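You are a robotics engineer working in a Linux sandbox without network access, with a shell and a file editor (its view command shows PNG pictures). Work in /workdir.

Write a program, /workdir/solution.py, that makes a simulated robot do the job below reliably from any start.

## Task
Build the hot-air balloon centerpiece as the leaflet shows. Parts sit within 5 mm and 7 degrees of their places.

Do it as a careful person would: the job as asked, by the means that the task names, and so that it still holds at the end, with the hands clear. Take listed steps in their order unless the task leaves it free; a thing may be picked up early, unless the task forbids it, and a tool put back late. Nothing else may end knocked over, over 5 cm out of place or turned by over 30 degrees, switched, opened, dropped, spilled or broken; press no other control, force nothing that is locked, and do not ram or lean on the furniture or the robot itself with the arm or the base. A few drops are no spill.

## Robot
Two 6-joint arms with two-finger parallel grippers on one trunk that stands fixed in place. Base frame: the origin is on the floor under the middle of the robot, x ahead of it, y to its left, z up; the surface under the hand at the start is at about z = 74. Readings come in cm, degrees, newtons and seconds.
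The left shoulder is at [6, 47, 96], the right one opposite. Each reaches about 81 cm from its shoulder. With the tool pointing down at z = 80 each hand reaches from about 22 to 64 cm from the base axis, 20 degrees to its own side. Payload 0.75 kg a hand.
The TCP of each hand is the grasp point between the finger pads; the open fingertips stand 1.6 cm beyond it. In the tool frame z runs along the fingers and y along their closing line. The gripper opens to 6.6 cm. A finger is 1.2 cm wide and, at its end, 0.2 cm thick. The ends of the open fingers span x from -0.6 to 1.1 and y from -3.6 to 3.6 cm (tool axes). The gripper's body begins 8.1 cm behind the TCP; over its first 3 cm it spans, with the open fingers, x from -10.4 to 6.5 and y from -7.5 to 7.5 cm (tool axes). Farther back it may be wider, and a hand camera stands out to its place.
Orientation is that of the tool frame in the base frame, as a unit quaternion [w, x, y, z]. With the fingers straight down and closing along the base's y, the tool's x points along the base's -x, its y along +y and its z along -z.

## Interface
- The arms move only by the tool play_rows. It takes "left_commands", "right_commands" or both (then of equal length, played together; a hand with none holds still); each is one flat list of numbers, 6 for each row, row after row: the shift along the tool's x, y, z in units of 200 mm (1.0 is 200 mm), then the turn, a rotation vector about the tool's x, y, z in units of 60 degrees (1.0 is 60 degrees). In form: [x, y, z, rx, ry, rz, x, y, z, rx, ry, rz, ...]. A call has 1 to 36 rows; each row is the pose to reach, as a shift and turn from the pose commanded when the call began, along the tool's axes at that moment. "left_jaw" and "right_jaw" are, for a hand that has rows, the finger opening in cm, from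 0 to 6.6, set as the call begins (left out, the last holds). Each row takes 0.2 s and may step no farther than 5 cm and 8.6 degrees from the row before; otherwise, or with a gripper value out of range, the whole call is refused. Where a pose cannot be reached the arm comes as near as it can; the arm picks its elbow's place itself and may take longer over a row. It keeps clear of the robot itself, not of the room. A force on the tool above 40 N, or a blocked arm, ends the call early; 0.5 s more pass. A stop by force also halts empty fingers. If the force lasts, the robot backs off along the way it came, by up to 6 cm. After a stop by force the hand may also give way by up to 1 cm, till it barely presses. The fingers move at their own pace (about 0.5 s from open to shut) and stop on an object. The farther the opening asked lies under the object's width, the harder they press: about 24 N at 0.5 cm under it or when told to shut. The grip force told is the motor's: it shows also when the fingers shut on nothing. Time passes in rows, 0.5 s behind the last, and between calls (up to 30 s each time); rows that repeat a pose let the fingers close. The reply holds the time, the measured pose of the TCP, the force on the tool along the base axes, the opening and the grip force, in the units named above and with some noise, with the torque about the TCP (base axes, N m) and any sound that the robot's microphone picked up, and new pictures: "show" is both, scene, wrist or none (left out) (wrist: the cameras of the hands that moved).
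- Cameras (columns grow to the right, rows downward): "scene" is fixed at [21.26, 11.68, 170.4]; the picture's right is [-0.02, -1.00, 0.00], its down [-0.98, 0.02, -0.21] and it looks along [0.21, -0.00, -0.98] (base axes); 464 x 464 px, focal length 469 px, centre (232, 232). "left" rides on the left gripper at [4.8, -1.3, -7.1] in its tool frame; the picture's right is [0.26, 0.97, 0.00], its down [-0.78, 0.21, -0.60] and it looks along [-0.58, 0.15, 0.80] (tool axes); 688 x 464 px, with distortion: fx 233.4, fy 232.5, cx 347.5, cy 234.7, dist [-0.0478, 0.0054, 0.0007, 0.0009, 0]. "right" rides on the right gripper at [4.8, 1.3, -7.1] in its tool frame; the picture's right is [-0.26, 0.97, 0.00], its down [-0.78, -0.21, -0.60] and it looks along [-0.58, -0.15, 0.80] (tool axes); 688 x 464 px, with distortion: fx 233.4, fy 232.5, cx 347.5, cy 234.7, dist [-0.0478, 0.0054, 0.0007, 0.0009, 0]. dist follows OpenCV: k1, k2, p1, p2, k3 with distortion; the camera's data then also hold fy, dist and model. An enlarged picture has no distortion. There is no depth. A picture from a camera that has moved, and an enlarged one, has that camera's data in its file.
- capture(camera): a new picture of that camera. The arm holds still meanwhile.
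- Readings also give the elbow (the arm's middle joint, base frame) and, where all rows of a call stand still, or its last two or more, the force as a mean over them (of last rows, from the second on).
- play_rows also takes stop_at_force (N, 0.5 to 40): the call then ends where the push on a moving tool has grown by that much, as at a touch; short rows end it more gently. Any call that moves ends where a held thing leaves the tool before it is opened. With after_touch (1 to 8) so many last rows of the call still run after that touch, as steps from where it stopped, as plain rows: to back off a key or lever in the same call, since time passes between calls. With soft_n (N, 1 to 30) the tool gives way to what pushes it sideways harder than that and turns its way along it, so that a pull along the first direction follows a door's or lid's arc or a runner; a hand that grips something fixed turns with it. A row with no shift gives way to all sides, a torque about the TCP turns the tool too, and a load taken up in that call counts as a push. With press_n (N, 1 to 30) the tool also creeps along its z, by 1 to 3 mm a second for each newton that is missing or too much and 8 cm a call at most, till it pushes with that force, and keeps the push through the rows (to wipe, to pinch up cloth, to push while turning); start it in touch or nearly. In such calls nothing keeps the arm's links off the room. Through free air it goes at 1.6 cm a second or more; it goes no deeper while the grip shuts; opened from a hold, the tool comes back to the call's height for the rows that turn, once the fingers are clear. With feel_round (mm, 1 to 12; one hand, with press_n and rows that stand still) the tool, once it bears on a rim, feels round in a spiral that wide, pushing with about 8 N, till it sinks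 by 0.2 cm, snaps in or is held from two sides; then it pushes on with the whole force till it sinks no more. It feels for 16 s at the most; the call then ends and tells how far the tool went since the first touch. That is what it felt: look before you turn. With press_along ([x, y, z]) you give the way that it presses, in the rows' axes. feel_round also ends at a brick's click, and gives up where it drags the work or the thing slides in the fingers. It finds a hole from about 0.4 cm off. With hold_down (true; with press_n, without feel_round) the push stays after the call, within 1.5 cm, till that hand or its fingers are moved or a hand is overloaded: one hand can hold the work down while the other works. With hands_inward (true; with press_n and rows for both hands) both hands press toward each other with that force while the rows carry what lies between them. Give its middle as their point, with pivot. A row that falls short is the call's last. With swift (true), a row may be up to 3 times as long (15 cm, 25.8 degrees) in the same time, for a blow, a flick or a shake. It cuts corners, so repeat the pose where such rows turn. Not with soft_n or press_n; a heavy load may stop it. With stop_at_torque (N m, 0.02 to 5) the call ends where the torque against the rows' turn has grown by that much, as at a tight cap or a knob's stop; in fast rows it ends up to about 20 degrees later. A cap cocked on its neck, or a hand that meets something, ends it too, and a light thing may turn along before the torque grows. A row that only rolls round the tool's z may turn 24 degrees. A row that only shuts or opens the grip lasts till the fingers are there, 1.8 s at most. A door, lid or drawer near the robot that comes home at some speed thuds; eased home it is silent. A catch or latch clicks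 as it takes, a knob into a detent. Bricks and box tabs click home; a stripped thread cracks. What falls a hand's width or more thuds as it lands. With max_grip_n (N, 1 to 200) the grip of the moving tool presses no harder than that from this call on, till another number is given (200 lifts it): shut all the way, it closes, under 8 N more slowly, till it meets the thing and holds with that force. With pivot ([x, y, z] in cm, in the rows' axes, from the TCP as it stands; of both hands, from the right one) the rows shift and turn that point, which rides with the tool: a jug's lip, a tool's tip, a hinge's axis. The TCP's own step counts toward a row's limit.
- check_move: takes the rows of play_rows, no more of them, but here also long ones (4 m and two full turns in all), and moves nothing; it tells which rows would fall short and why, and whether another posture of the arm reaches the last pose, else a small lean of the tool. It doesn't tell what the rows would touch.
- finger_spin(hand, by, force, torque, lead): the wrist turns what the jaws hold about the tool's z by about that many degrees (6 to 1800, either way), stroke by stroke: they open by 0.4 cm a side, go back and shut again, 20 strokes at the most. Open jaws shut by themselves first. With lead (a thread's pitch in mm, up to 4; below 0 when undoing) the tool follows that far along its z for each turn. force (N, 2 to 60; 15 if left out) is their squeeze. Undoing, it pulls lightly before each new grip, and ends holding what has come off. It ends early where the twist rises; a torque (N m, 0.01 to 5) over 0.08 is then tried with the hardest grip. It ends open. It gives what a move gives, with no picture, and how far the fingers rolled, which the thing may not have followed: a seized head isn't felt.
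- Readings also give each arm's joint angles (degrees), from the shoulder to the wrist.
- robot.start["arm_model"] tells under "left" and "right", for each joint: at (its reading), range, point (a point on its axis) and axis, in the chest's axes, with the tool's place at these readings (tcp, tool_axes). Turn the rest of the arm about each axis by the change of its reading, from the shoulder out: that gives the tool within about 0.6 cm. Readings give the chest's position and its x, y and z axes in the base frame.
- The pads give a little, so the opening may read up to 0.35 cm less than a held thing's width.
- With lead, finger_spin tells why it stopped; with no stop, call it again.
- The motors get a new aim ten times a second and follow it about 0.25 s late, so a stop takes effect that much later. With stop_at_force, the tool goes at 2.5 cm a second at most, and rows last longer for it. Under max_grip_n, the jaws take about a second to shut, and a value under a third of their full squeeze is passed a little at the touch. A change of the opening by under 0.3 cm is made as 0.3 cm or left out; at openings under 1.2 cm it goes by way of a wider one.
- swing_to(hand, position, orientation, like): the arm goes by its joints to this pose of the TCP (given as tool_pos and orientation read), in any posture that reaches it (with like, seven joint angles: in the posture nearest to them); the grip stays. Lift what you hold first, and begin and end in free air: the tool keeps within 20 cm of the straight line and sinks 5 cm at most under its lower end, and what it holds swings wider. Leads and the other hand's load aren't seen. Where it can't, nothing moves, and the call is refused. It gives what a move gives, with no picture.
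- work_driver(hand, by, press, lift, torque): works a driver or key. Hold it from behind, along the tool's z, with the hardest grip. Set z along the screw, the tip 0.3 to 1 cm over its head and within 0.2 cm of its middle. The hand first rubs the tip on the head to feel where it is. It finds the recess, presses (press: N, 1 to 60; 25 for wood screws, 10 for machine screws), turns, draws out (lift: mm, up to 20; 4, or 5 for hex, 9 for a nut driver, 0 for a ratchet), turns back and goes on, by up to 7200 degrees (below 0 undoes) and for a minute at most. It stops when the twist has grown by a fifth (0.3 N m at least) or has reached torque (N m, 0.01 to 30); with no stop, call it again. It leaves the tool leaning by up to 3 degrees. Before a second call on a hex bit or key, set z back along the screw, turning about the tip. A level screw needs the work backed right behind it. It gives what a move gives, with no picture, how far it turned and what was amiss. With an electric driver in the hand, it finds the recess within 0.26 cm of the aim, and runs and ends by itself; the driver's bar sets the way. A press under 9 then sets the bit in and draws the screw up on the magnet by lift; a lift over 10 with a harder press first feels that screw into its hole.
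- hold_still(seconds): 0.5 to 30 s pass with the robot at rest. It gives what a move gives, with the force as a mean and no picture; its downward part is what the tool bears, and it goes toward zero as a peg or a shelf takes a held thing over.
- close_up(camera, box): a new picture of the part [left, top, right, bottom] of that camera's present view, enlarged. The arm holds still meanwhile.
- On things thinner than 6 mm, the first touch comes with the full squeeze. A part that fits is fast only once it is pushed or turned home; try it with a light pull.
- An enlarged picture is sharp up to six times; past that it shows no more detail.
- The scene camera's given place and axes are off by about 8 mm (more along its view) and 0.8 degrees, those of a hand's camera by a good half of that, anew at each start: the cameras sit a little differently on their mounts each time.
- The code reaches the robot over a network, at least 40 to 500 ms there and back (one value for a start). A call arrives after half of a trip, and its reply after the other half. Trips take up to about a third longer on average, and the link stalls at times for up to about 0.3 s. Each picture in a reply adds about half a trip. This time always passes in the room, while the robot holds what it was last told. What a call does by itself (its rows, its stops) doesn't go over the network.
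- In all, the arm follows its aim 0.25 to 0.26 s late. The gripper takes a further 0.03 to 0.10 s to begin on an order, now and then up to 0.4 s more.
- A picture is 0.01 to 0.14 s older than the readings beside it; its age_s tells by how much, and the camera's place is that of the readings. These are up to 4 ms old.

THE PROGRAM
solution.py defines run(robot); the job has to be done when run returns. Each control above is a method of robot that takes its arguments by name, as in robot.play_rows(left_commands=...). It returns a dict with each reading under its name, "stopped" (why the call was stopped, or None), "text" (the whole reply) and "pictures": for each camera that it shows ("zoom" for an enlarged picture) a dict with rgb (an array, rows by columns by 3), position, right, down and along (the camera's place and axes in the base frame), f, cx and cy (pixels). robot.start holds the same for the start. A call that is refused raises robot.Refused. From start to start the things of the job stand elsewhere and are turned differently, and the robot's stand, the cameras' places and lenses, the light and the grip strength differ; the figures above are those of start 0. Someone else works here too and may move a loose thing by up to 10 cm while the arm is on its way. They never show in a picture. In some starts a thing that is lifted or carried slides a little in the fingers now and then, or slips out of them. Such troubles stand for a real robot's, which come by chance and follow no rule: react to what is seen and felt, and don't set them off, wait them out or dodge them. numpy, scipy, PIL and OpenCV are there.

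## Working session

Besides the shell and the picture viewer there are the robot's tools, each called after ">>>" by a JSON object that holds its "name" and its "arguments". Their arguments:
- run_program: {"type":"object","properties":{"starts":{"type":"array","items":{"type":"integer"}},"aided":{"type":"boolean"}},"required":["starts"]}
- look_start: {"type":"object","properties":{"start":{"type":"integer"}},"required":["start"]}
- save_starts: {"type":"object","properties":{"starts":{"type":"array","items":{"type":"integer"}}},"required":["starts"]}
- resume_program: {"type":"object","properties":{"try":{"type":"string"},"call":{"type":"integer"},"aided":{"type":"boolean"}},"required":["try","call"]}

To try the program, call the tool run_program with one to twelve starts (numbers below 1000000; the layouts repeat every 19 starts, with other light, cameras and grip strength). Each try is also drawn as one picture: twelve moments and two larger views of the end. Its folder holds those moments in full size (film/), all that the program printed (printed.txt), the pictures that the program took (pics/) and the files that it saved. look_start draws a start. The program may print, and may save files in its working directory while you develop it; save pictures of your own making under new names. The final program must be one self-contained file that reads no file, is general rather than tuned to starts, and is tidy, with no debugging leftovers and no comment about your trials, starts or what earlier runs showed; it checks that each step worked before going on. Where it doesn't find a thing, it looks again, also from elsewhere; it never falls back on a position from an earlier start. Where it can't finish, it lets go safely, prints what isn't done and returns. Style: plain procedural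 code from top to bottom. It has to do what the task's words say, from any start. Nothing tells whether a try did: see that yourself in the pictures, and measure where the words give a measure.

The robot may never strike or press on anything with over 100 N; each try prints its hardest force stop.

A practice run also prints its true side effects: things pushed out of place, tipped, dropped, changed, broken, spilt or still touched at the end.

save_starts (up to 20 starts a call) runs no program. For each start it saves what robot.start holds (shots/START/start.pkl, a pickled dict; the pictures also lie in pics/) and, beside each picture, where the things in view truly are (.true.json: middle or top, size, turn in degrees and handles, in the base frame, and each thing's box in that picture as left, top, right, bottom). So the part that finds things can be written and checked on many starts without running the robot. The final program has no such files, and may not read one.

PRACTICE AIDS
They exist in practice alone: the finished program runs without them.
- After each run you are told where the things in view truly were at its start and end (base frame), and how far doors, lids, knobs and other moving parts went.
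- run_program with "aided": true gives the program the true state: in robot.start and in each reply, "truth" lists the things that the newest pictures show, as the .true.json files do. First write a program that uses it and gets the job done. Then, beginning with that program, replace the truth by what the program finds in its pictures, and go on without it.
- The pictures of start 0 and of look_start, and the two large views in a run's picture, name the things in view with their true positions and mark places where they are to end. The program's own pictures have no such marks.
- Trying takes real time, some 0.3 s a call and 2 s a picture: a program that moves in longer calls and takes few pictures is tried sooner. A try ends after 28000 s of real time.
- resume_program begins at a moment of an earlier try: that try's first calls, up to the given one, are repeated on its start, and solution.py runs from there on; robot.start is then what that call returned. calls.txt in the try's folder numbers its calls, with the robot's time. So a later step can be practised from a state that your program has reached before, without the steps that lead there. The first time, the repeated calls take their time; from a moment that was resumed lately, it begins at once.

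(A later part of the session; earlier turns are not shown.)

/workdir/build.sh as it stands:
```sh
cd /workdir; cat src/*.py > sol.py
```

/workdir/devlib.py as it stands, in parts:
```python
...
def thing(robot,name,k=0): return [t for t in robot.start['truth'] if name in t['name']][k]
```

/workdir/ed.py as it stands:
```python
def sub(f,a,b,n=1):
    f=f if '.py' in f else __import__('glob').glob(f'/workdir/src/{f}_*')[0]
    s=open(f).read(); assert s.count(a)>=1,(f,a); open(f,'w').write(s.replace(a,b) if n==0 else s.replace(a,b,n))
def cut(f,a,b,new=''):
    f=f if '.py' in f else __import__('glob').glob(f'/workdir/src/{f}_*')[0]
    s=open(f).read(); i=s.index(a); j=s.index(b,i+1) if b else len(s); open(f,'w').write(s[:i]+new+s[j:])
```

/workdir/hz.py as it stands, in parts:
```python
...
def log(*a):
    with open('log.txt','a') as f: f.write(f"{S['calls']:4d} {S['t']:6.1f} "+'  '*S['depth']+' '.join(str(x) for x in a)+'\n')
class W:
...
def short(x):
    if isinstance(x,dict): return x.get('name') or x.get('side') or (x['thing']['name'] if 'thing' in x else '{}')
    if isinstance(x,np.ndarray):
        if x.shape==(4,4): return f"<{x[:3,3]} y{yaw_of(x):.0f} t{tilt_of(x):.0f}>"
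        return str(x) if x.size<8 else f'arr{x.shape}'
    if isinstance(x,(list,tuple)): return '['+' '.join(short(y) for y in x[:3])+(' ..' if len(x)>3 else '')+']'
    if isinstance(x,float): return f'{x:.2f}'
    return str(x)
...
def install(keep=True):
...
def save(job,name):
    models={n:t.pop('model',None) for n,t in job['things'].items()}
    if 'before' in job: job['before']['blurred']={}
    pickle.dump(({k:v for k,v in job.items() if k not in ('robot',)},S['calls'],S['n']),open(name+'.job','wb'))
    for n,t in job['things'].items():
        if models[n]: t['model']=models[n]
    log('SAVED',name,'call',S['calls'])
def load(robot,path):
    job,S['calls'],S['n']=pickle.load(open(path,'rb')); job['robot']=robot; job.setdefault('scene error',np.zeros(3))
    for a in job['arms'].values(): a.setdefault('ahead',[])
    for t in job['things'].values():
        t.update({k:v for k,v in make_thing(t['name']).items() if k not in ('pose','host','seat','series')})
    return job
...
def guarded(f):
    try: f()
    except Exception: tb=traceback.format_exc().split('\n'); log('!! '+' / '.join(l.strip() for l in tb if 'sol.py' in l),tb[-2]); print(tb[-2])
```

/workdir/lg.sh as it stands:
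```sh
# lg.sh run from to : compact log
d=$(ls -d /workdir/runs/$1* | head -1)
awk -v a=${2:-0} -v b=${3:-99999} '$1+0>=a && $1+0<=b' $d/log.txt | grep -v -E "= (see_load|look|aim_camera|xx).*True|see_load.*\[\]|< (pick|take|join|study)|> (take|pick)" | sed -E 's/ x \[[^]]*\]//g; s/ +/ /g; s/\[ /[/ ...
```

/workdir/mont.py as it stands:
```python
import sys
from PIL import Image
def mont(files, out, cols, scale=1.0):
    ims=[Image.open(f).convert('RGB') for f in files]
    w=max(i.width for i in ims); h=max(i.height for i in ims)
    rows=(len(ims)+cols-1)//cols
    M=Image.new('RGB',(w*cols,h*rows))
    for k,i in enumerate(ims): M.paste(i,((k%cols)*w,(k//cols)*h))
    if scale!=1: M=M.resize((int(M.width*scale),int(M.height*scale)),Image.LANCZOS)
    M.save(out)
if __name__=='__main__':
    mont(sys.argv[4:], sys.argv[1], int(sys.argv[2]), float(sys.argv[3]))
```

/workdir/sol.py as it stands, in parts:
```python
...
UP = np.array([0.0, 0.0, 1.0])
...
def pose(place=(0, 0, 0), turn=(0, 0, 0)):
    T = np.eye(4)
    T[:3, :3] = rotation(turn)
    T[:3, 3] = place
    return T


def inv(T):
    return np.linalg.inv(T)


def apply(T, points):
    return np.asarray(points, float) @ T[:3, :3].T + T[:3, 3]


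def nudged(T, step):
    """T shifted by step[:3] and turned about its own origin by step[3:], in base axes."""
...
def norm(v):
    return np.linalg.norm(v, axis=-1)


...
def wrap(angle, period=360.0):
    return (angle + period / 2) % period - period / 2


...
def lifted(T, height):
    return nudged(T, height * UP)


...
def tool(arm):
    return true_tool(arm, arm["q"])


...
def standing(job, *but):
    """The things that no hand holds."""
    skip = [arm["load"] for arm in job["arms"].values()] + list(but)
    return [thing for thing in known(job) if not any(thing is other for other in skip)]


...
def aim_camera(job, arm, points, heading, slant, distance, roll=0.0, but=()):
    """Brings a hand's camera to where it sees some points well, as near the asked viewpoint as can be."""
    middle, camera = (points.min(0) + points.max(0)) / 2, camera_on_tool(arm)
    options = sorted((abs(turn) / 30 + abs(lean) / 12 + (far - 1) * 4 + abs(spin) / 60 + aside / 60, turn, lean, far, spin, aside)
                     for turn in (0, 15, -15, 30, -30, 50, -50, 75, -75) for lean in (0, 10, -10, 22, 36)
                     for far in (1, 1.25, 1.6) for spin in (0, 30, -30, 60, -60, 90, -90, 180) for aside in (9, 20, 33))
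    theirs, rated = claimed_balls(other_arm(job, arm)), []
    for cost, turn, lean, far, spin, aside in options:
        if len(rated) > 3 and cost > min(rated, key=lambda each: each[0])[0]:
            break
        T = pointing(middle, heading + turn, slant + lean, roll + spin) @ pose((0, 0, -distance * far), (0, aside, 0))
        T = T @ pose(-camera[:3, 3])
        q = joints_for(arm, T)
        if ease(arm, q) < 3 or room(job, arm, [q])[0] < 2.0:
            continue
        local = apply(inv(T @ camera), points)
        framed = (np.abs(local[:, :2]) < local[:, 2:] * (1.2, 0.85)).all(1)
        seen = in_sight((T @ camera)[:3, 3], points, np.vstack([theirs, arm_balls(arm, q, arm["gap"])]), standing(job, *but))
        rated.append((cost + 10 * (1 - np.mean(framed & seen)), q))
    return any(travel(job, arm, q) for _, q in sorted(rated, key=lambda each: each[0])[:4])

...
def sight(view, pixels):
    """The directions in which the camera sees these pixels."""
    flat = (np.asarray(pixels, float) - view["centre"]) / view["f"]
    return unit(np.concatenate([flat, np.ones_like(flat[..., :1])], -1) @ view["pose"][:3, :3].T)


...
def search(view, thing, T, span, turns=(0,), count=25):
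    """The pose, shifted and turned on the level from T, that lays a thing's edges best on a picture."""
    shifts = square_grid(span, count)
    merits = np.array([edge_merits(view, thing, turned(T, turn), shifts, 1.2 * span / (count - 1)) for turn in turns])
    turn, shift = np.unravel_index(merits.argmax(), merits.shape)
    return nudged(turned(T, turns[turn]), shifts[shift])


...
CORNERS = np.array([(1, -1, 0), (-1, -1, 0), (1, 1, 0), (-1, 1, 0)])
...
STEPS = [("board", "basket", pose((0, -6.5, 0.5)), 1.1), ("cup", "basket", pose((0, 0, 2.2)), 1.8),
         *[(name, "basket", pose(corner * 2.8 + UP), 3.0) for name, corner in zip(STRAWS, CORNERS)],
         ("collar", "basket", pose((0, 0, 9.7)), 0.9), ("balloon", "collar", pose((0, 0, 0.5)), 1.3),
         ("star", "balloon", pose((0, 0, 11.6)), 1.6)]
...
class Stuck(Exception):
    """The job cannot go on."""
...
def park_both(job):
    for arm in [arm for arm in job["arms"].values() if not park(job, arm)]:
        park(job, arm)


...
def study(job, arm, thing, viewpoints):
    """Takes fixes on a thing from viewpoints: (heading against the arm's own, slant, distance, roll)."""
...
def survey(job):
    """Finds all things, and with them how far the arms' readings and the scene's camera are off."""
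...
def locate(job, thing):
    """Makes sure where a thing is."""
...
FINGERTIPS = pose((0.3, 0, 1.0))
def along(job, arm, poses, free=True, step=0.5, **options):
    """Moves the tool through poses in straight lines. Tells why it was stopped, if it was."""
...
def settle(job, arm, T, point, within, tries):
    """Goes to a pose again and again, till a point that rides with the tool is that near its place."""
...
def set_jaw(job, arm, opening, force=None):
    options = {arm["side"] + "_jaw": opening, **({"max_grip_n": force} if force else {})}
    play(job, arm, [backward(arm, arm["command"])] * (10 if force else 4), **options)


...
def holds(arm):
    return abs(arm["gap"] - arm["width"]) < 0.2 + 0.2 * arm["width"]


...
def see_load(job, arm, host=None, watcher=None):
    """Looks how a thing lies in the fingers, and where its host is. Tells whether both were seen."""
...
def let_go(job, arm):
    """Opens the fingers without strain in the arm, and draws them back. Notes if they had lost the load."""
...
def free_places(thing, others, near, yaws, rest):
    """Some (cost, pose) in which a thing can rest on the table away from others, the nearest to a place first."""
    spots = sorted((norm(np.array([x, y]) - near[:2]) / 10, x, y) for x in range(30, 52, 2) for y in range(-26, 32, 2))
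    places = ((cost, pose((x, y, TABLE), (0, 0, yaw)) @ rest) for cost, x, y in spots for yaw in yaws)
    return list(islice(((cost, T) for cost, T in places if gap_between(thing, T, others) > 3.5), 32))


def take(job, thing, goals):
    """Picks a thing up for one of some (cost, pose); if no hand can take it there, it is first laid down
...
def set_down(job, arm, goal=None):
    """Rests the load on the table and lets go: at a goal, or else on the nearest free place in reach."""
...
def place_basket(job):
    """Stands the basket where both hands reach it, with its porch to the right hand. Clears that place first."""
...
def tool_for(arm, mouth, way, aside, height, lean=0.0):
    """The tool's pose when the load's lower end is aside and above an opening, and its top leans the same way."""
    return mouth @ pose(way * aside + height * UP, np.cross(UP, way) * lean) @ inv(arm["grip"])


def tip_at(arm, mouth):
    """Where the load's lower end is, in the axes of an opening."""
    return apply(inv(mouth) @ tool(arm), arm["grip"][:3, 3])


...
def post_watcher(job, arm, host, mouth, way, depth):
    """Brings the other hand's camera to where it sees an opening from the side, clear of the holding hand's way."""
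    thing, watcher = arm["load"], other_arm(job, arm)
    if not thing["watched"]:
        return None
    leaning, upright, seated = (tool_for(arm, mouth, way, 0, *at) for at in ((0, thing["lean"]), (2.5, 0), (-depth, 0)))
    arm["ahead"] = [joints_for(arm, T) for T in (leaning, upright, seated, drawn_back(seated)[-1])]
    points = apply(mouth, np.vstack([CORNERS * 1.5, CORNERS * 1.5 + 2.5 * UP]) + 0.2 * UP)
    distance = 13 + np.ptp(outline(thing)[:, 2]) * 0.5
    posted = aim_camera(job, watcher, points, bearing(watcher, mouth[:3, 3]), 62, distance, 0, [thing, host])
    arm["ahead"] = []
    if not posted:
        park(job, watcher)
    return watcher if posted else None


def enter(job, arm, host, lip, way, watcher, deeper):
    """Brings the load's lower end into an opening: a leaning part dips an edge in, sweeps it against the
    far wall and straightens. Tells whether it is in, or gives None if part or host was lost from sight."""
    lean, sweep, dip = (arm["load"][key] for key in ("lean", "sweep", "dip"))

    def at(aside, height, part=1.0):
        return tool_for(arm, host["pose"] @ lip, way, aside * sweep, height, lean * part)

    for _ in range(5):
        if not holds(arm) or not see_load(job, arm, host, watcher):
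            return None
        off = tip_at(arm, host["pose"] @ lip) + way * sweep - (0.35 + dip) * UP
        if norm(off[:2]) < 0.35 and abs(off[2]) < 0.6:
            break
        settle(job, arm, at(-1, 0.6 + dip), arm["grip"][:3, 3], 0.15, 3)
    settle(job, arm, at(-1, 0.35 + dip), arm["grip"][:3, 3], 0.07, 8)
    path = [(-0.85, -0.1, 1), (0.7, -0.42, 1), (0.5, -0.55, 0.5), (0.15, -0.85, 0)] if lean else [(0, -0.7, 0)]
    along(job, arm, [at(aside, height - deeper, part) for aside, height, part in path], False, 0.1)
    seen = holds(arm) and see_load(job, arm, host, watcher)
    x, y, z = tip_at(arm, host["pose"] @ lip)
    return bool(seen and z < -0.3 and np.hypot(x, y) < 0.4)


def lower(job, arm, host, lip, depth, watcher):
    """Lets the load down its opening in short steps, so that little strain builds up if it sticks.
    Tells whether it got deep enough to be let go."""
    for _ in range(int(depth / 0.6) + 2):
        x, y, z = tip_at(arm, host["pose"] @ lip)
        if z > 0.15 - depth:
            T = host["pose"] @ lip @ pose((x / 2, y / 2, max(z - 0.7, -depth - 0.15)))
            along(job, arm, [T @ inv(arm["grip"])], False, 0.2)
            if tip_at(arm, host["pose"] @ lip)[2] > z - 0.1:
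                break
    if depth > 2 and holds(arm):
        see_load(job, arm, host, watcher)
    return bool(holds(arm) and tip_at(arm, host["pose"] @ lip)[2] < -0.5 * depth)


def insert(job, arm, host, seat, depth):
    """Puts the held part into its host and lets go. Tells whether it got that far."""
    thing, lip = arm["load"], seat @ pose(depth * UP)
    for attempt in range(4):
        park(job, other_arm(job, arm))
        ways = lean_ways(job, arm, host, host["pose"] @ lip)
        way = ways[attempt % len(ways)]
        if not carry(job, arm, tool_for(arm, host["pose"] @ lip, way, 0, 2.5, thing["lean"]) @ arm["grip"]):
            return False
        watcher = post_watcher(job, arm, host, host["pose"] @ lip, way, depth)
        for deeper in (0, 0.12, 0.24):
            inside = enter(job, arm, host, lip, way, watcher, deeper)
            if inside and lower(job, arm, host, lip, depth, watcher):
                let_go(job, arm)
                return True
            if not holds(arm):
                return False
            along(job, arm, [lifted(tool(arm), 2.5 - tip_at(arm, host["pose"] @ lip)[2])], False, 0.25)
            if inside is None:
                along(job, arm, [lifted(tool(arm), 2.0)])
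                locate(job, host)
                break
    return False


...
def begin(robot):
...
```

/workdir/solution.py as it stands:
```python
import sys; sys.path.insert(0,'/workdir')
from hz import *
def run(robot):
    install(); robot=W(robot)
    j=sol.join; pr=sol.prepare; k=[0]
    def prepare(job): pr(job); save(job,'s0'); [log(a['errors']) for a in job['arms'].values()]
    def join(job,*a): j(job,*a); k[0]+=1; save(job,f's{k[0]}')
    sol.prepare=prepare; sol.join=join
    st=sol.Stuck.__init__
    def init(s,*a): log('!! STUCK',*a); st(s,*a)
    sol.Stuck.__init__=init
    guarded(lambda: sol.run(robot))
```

```bash
cd /workdir; sh lg.sh 027_start7 210 262 200 | grep -v settle | head -40; sh lg.sh 027_start3 234 240 160
```

```text
214 fit [91, 92] straw 1 0.82 0.83 err [-0.01 0.23 0.05] tilt 18.0/18 | basket 0.95 0.64 err [0.05 0.22 -0.01] yaw 0.6 tilt 0.3/0
223 along <[34.59 2.34 85.97] y-69 t176> miss [0.35 -0.25 0.93 -0.67 -0.66 0.03] at [34.94 2.09 86.89] F [-1.0, 0.4, 6.2] gap 0.87 
225 fit [93, 94] straw 1 0.79 0.83 err [0.01 0.26 0.02] tilt 2.7/3 | basket 0.96 0.56 err [0.03 0.23 -0.02] yaw 0.6 tilt 0.3/0
225 < enter -> False 
226 along <[35.02 2. 89.34] y-86 t177> miss [-0.03 0.08 -0.21 0.22 0.12 -0.] at [34.98 2.08 89.12] F [-0.4, 1.2, -1.1] gap 0.87 
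226 > enter left basket <[2.8 -2.8 4.] y140 t0> [0.5 0.87 0.] right 0.12
228 fit [95, 96] straw 1 0.86 0.83 err [0.06 0.27 0.07] tilt 2.9/3 | basket 0.98 0.60 err [0.04 0.22 -0.02] yaw 0.6 tilt 0.4/0
233 fit [97, 98] straw 1 0.81 0.83 err [0.06 0.32 0.02] tilt 17.9/18 | basket 0.97 0.60 err [0.03 0.22 -0.] yaw 0.5 tilt 0.2/0
240 along <[34.56 2.41 85.9] y106 t180> miss [0.34 -0.34 1. -0.88 -0.91 -0.06] at [34.9 2.06 86.9] F [1.5, -2.7, 6.8] gap 0.87 
242 fit [99, 100] straw 1 0.84 0.85 err [0. 0.27 0.12] tilt 1.6/2 | basket 0.94 0.56 err [0.05 0.23 -0.01] yaw 0.6 tilt 0.3/0
242 < enter -> False 
243 along <[34.99 1.99 89.28] y-4 t179> miss [0.01 0.01 -0.11 0.28 0.18 -0.13] at [35. 2. 89.17] F [-2.4, 3.7, -1.7] gap 0.87 
243 > enter left basket <[2.8 -2.8 4.] y140 t0> [0.5 0.87 0.] right 0.24
245 fit [101, 102] straw 1 0.82 0.85 err [0.07 0.27 0.04] tilt 2.0/2 | basket 0.98 0.60 err [0.03 0.21 -0.01] yaw 0.5 tilt 0.4/0
248 fit [103, 104] straw 1 0.81 0.85 err [0.05 0.26 0.05] tilt 18.4/18 | basket 0.97 0.59 err [0.07 0.21 -0.] yaw 0.5 tilt 0.3/0
255 along <[34.55 2.43 85.77] y-57 t177> miss [0.47 -0.35 1.13 -1.17 -0.85 -0.11] at [35.01 2.08 86.9] F [-1.5, 1.5, 5.7] gap 0.87 
257 fit [105, 106] straw 1 0.85 0.83 err [0.02 0.23 0.1] tilt 2.2/3 | basket 0.93 0.56 err [0.05 0.22 0.] yaw 0.5 tilt 0.4/0
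257 < enter -> False 
258 along <[35.09 1.98 89.32] y-51 t176> miss [0.07 -0.19 -0.22 -0.19 0.05 -0.08] at [35.16 1.79 89.1] F [1.5, -2.8, -0.5] gap 0.87 
259 = travel right [-11.58 -12.82 100.11 -1.36 91.94 -0.39] -> True at [34.9 -53.31 107.82] F [-2.9, 1.8, -0.2] gap 6.6 
260 = travel left [60.8 21.64 97.04 -9.89 40.03 2.45] -> True at [32.34 4.03 89.06] F [-1.0, 0.0, -0.9] gap 0.87 
262 = travel right [36.71 37.33 116.01 115.42 60.82 -156.39] -> True at [34.61 -5.03 84.62] F [0.8, 0.5, 0.6] gap 6.6 [10.1s]
262 > enter left basket <[2.8 -2.8 4.] y140 t0> [0.87 0.5 0.] right 0
234 fit [94] straw 2 0.88 0.74 err [0.35 -0.1 -0.07] tilt 0.1/0
235 = set_jaw left 0 20 -> None at [44.46 26.26 83.61] F [-0.5, 0.2, -1.0] gap 0.87 
236 along <[44.46 26.26 87.61] y39 t180> miss [0.05 -0.05 0.16 -0.17 -0.12 -0.06] at [44.51 26.21 87.78] F [0.4, -0.7, -1.0] gap 0.87 
236 > insert left basket <[-2.8 -2.8 1.] y140 t0> 3.00
237 = travel left [60.68 22.74 93.41 2.08 47.47 -10.75] -> True at [29.68 3.45 88.82] F [0.8, -1.7, 0.8] gap 0.87 
237 = travel right [85. 13.35 125.57 -85.39 39.83 121.22] -> False at [34.97 -53.03 107.78] F [0.9, -0.1, -0.5] gap 6.6 [11.0s]
237 = travel right [91.33 24.96 105.45 -63.27 59.85 116.21] -> False at [34.97 -53.03 107.78] F [0.9, -0.1, -0.5] gap 6.6 [9.8s]
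237 = travel right [74.54 7.4 135.11 -116.86 25.04 134.72] -> False at [34.97 -53.03 107.78] F [0.9, -0.1, -0.5] gap 6.6 [9.8s]
238 = travel right [60. -3.41 135.71 6.36 19.1 -9.94] -> True at [22.93 -14.33 89.23] F [0.5, 1.5, -0.6] gap 6.6 
238 > enter left basket <[-2.8 -2.8 4.] y140 t0> [1. 0. 0.] right 0
240 fit [95, 96] straw 2 0.82 0.92 err [0.04 0.03 0.07] tilt 18.1/18 | basket 0.93 0.65 err [0.02 0.01 0.] yaw -0.6 tilt 0.2/0
```

```bash
cd /workdir; cat > tmp/t9.py <<'E'
import sys,re,glob; sys.path.insert(0,'/workdir')
from hz import *
# tip of the load relative to nearest basket hole, from stored views before/after each entry
for d in sorted(glob.glob(f'/workdir/runs/{sys.argv[1]}*')):
    L=open(d+'/log.txt').read().split('\n')
    for i,l in enumerate(L):
        if '> enter' in l: hdr=re.search(r'<\[([^\]]*)\] y(-?\d+)[^>]*> \[([^\]]*)\] (\w+) ?([\d.]*)',l); i0=i
        if '< enter' in l and any('straw' in x for x in L[i0:i]):
            fits=[x for x in L[i0:i] if 'fit [' in x]; n=int(re.search(r'fit \[(\d+)',fits[-1]).group(1))
            name=re.search(r'straw \d',fits[-1]).group(0)
            V=pickle.load(open(f'{d}/w{n:03d}.pkl','rb')); T=V['things'][name]; B=V['things']['basket']
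            x=np.array(re.search(r' x \[([^\]]*)\]',fits[-1]).group(1).split(),float); F=V['tools'][V['cam']]@FINGERTIPS; T2=F@pose(x[:3],x[3:])@inv(F)@T
            M=B@pose(np.array(hdr.group(1).split(),float),(0,0,float(hdr.group(2)))); w=np.array(hdr.group(3).split(),float); M=M@pose(turn=(0,0,np.degrees(np.arctan2(w[1],w[0]))))
            al=[x for x in L[i0:i] if 'along' in x][-1]
            print(d[-7:],name,n,l.split()[4],hdr.group(5),'kin',(inv(M)@T)[:3,3],'seen',(inv(M)@T2)[:3,3],'lean',np.degrees((inv(M)@T2)[:2,2]).round(1),'closing',np.round(wrap(np.degrees(np.arctan2(*(inv(M)@F)[1::-1,1])),180)),re.search(r'F (\[[^\]]*\])',al).group(1))
E
python3 tmp/t9.py 027;  python3 mont.py tmp/m.png 2 0.9 runs/027_start7/v092.jpg runs/027_start7/v094.jpg
```

```text
_start3 straw 1 86 -> 0 kin [ 0.02  0.21 -0.72] seen [ 0.01 -0.03 -0.71] lean [-0.4  0.7] closing 29.0 [-1.3, 2.6, -0.5]
_start3 straw 2 99 -> 0 kin [ 0.08  0.07 -0.98] seen [ 0.03  0.01 -0.98] lean [ 0.7 -0.4] closing 89.0 [1.5, -4.1, 0.9]
_start3 straw 3 112 -> 0 kin [ 0.09  0.03 -0.8 ] seen [-0.   -0.05 -0.86] lean [ 0.5 -0.1] closing -60.0 [-0.7, 0.7, 0.2]
_start3 straw 4 125 -> 0 kin [-0.01  0.16 -0.73] seen [ 0.04  0.05 -0.71] lean [-0.5  0.2] closing 60.0 [-1.2, 3.3, 0.1]
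_start7 straw 1 93 -> 0 kin [-0.45  0.29  0.07] seen [-0.36 -0.01  0.04] lean [-0.7  2.4] closing 30.0 [-1.0, 0.4, 6.2]
_start7 straw 1 99 -> 0.12 kin [-0.49  0.42  0.03] seen [-0.43  0.17  0.13] lean [-0.1  1.5] closing 30.0 [1.5, -2.7, 6.8]
_start7 straw 1 105 -> 0.24 kin [-0.61  0.45  0.03] seen [-0.5   0.13  0.1 ] lean [-0.4  1.9] closing 31.0 [-1.5, 1.5, 5.7]
_start7 straw 1 111 -> 0 kin [ 0.16 -0.06 -0.88] seen [ 0.   -0.02 -0.86] lean [-0.4 -0.2] closing 61.0 [-1.2, 2.7, -1.2]
_start7 straw 2 124 -> 0 kin [ 0.15  0.03 -0.98] seen [ 0.    0.01 -1.07] lean [-0.3 -0.5] closing 90.0 [0.0, -0.2, 0.2]
_start7 straw 3 137 -> 0 kin [ 0.11  0.03 -1.1 ] seen [ 0.04  0.02 -1.09] lean [ 0.  -0.6] closing -60.0 [1.3, -1.7, 0.2]
_start7 straw 4 150 -> 0 kin [-0.45  0.38  0.01] seen [-0.31  0.02  0.13] lean [-0.5  2.4] closing 30.0 [-1.1, 2.2, 6.7]
_start7 straw 4 156 -> 0.12 kin [-0.62  0.46  0.06] seen [-0.45  0.08  0.06] lean [-0.6  2.4] closing 30.0 [-0.5, 2.8, 6.4]
_start7 straw 4 162 -> 0.24 kin [-0.7   0.7   0.01] seen [-0.39  0.03 -0.11] lean [-1.   3.7] closing 30.0 [-1.3, 2.4, 6.1]
_start7 straw 4 168 -> 0 kin [ 0.07  0.04 -0.91] seen [-0.02  0.05 -0.9 ] lean [-0.5  0.1] closing 61.0 [-0.4, 1.3, -0.3]
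```

View /workdir/tmp/m.png

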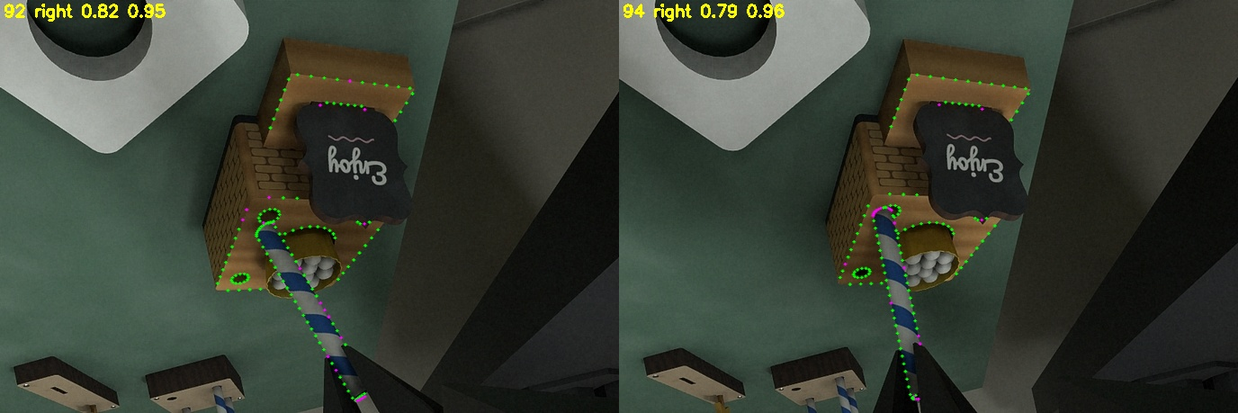

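```bash
cd /workdir; python3 - <<'E'
from ed import *
cut('85','def enter(','def lower','''def enter(job, arm, host, lip, way, watcher, bias):
    """Brings the load's lower end into an opening: a leaning part dips an edge in, sweeps it against the
    far wall and straightens. Tells whether it is in, or gives None if part or host was lost from sight."""
    lean, sweep, dip = (arm["load"][key] for key in ("lean", "sweep", "dip"))
    for _ in range(5):
        if not holds(arm) or not see_load(job, arm, host, watcher):
            return None
        mouth, tip = host["pose"] @ lip, arm["grip"][:3, 3]
        off = tip_at(arm, mouth) + way * sweep - (0.35 + dip) * UP
        if norm(off[:2]) < 0.35 and abs(off[2]) < 0.6:
            break
        settle(job, arm, tool_for(arm, mouth, way, -sweep, 0.6 + dip, lean), tip, 0.15, 3)
    settle(job, arm, tool_for(arm, mouth, way, -sweep, 0.3 + dip, lean), tip, 0.07, 8)
    path = [(-0.7 * sweep, 0, lean), (0.36, -0.3, lean), (0.27, -0.45, lean / 2), (0.06, -0.85, 0)] if lean else [(0, -0.7)]
    along(job, arm, [tool_for(arm, mouth @ pose(bias), way, *corner) for corner in path], False, 0.1)
    seen = holds(arm) and see_load(job, arm, host, watcher)
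    x, y, z = tip_at(arm, host["pose"] @ lip)
    return bool(seen and z < -0.3 and np.hypot(x, y) < 0.4)


''')
cut('85','''        for deeper in (0, 0.12, 0.24):''','''            if inside is None:''','''        bias = np.zeros(3)
        for _ in range(3):
            inside = enter(job, arm, host, lip, way, watcher, bias)
            if inside and lower(job, arm, host, lip, depth, watcher):
                let_go(job, arm)
                return True
            if not holds(arm):
                return False
            miss = tip_at(arm, host["pose"] @ lip)
            bias = np.clip(bias - 0.5 * miss * (1, 1, 0) - 0.14 * UP * (miss @ way > -0.15), -0.3, 0.3)
            along(job, arm, [lifted(tool(arm), 2.5 - miss[2])], False, 0.25)
''')
sub('85','''    points = apply(mouth, np.vstack([CORNERS * 1.5, CORNERS * 1.5 + 2.5 * UP]) + 0.2 * UP)
''','''    corners = CORNERS * min(1.5, thing["surface"][:, 0].max() + 0.1)
    points = apply(mouth, np.vstack([corners + 0.3 * UP, corners + 2.7 * UP]))
''')
sub('35','''rated.append((cost + 10 * (1 - np.mean(framed & seen)), q))''','''rated.append((cost + 10 * (1 - np.mean(framed & seen)) + abs(q[3]) / 90 + abs(q[5]) / 180, q))''')
E
sh build.sh
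cat > tmp/drops.py <<'E'
import sys; sys.path.insert(0,'/workdir')
from hz import *
def run(robot):
    install(); robot=W(robot)
    seed=int(abs(sum(robot.start['left_tool_pos'])*1000+sum(robot.start['right_tool_pos'])*777+robot.start['pictures']['scene']['position'][0]*1e4))+SALT
    rng=np.random.default_rng(seed); st=sol.Stuck.__init__
    def init(s,*a): log('!! STUCK',*a); st(s,*a)
    sol.Stuck.__init__=init
    armed=[0]; fo=sol.follow; ca=sol.carry
    def carry(job,arm,T):
        if armed[0]==1: armed[0]=2
        return ca(job,arm,T)
    def follow(job,arm,path,*a,**k):
        if armed[0]!=2 or not arm['load']: return fo(job,arm,path,*a,**k)
        armed[0]=0; f=rng.uniform(0.2,0.85); n=max(1,int(len(path)*f)); fo(job,arm,path[:n])
        w=np.r_[rng.normal(size=2)*6,0]; Tt=nudged(tool(arm),np.r_[0,0,0.5,w]); sol.along(job,arm,[Tt])
        log('!! DROP',arm['load']['name'],f'{f:.2f}',short(tool(arm)@arm['grip']))
        fo(job,arm,path[n:n+4] or path[-1:],**{arm['side']+'_jaw':6.6}); sol.set_jaw(job,arm,0,20)
        return 'dropped'
    sol.carry=carry; sol.follow=follow
    def main():
        job=begin(robot); survey(job); sol.place_basket(job)
        for arm in job['arms'].values(): sol.study(job,arm,job['things']['basket'],[(0,15,18,0),(40,35,17,0),(0,60,17,0)])
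        save(job,'s0')
        steps={s[0]:s for s in STEPS}
        for k,name in enumerate(PLANS[seed%len(PLANS)]):
            armed[0]=1
            try:
                if name=='collar':
                    th=job['things'][name]; sol.set_down(job,*sol.take(job,th,[(0,pose((44,-8,74)))]+free_places(th,standing(job,th),(40,-10),[0],np.eye(4)))); sol.locate(job,th)
                else: sol.join(job,*steps[name])
                print(name,'ok'); log('!! OK',name)
            except Stuck as e:
                print(name,e)
                for arm in job['arms'].values():
                    if arm['load']: sol.set_down(job,arm)
            save(job,f's{k+1}')
        sol.park_both(job)
    guarded(main)
SALT=0
PLANS=[('board','straw 1','star'),('star','cup','straw 2'),('straw 3','balloon','board'),('board','star','straw 4'),('cup','straw 1','balloon')]
E
cp tmp/drops.py solution.py
```

```text
(no output)
```

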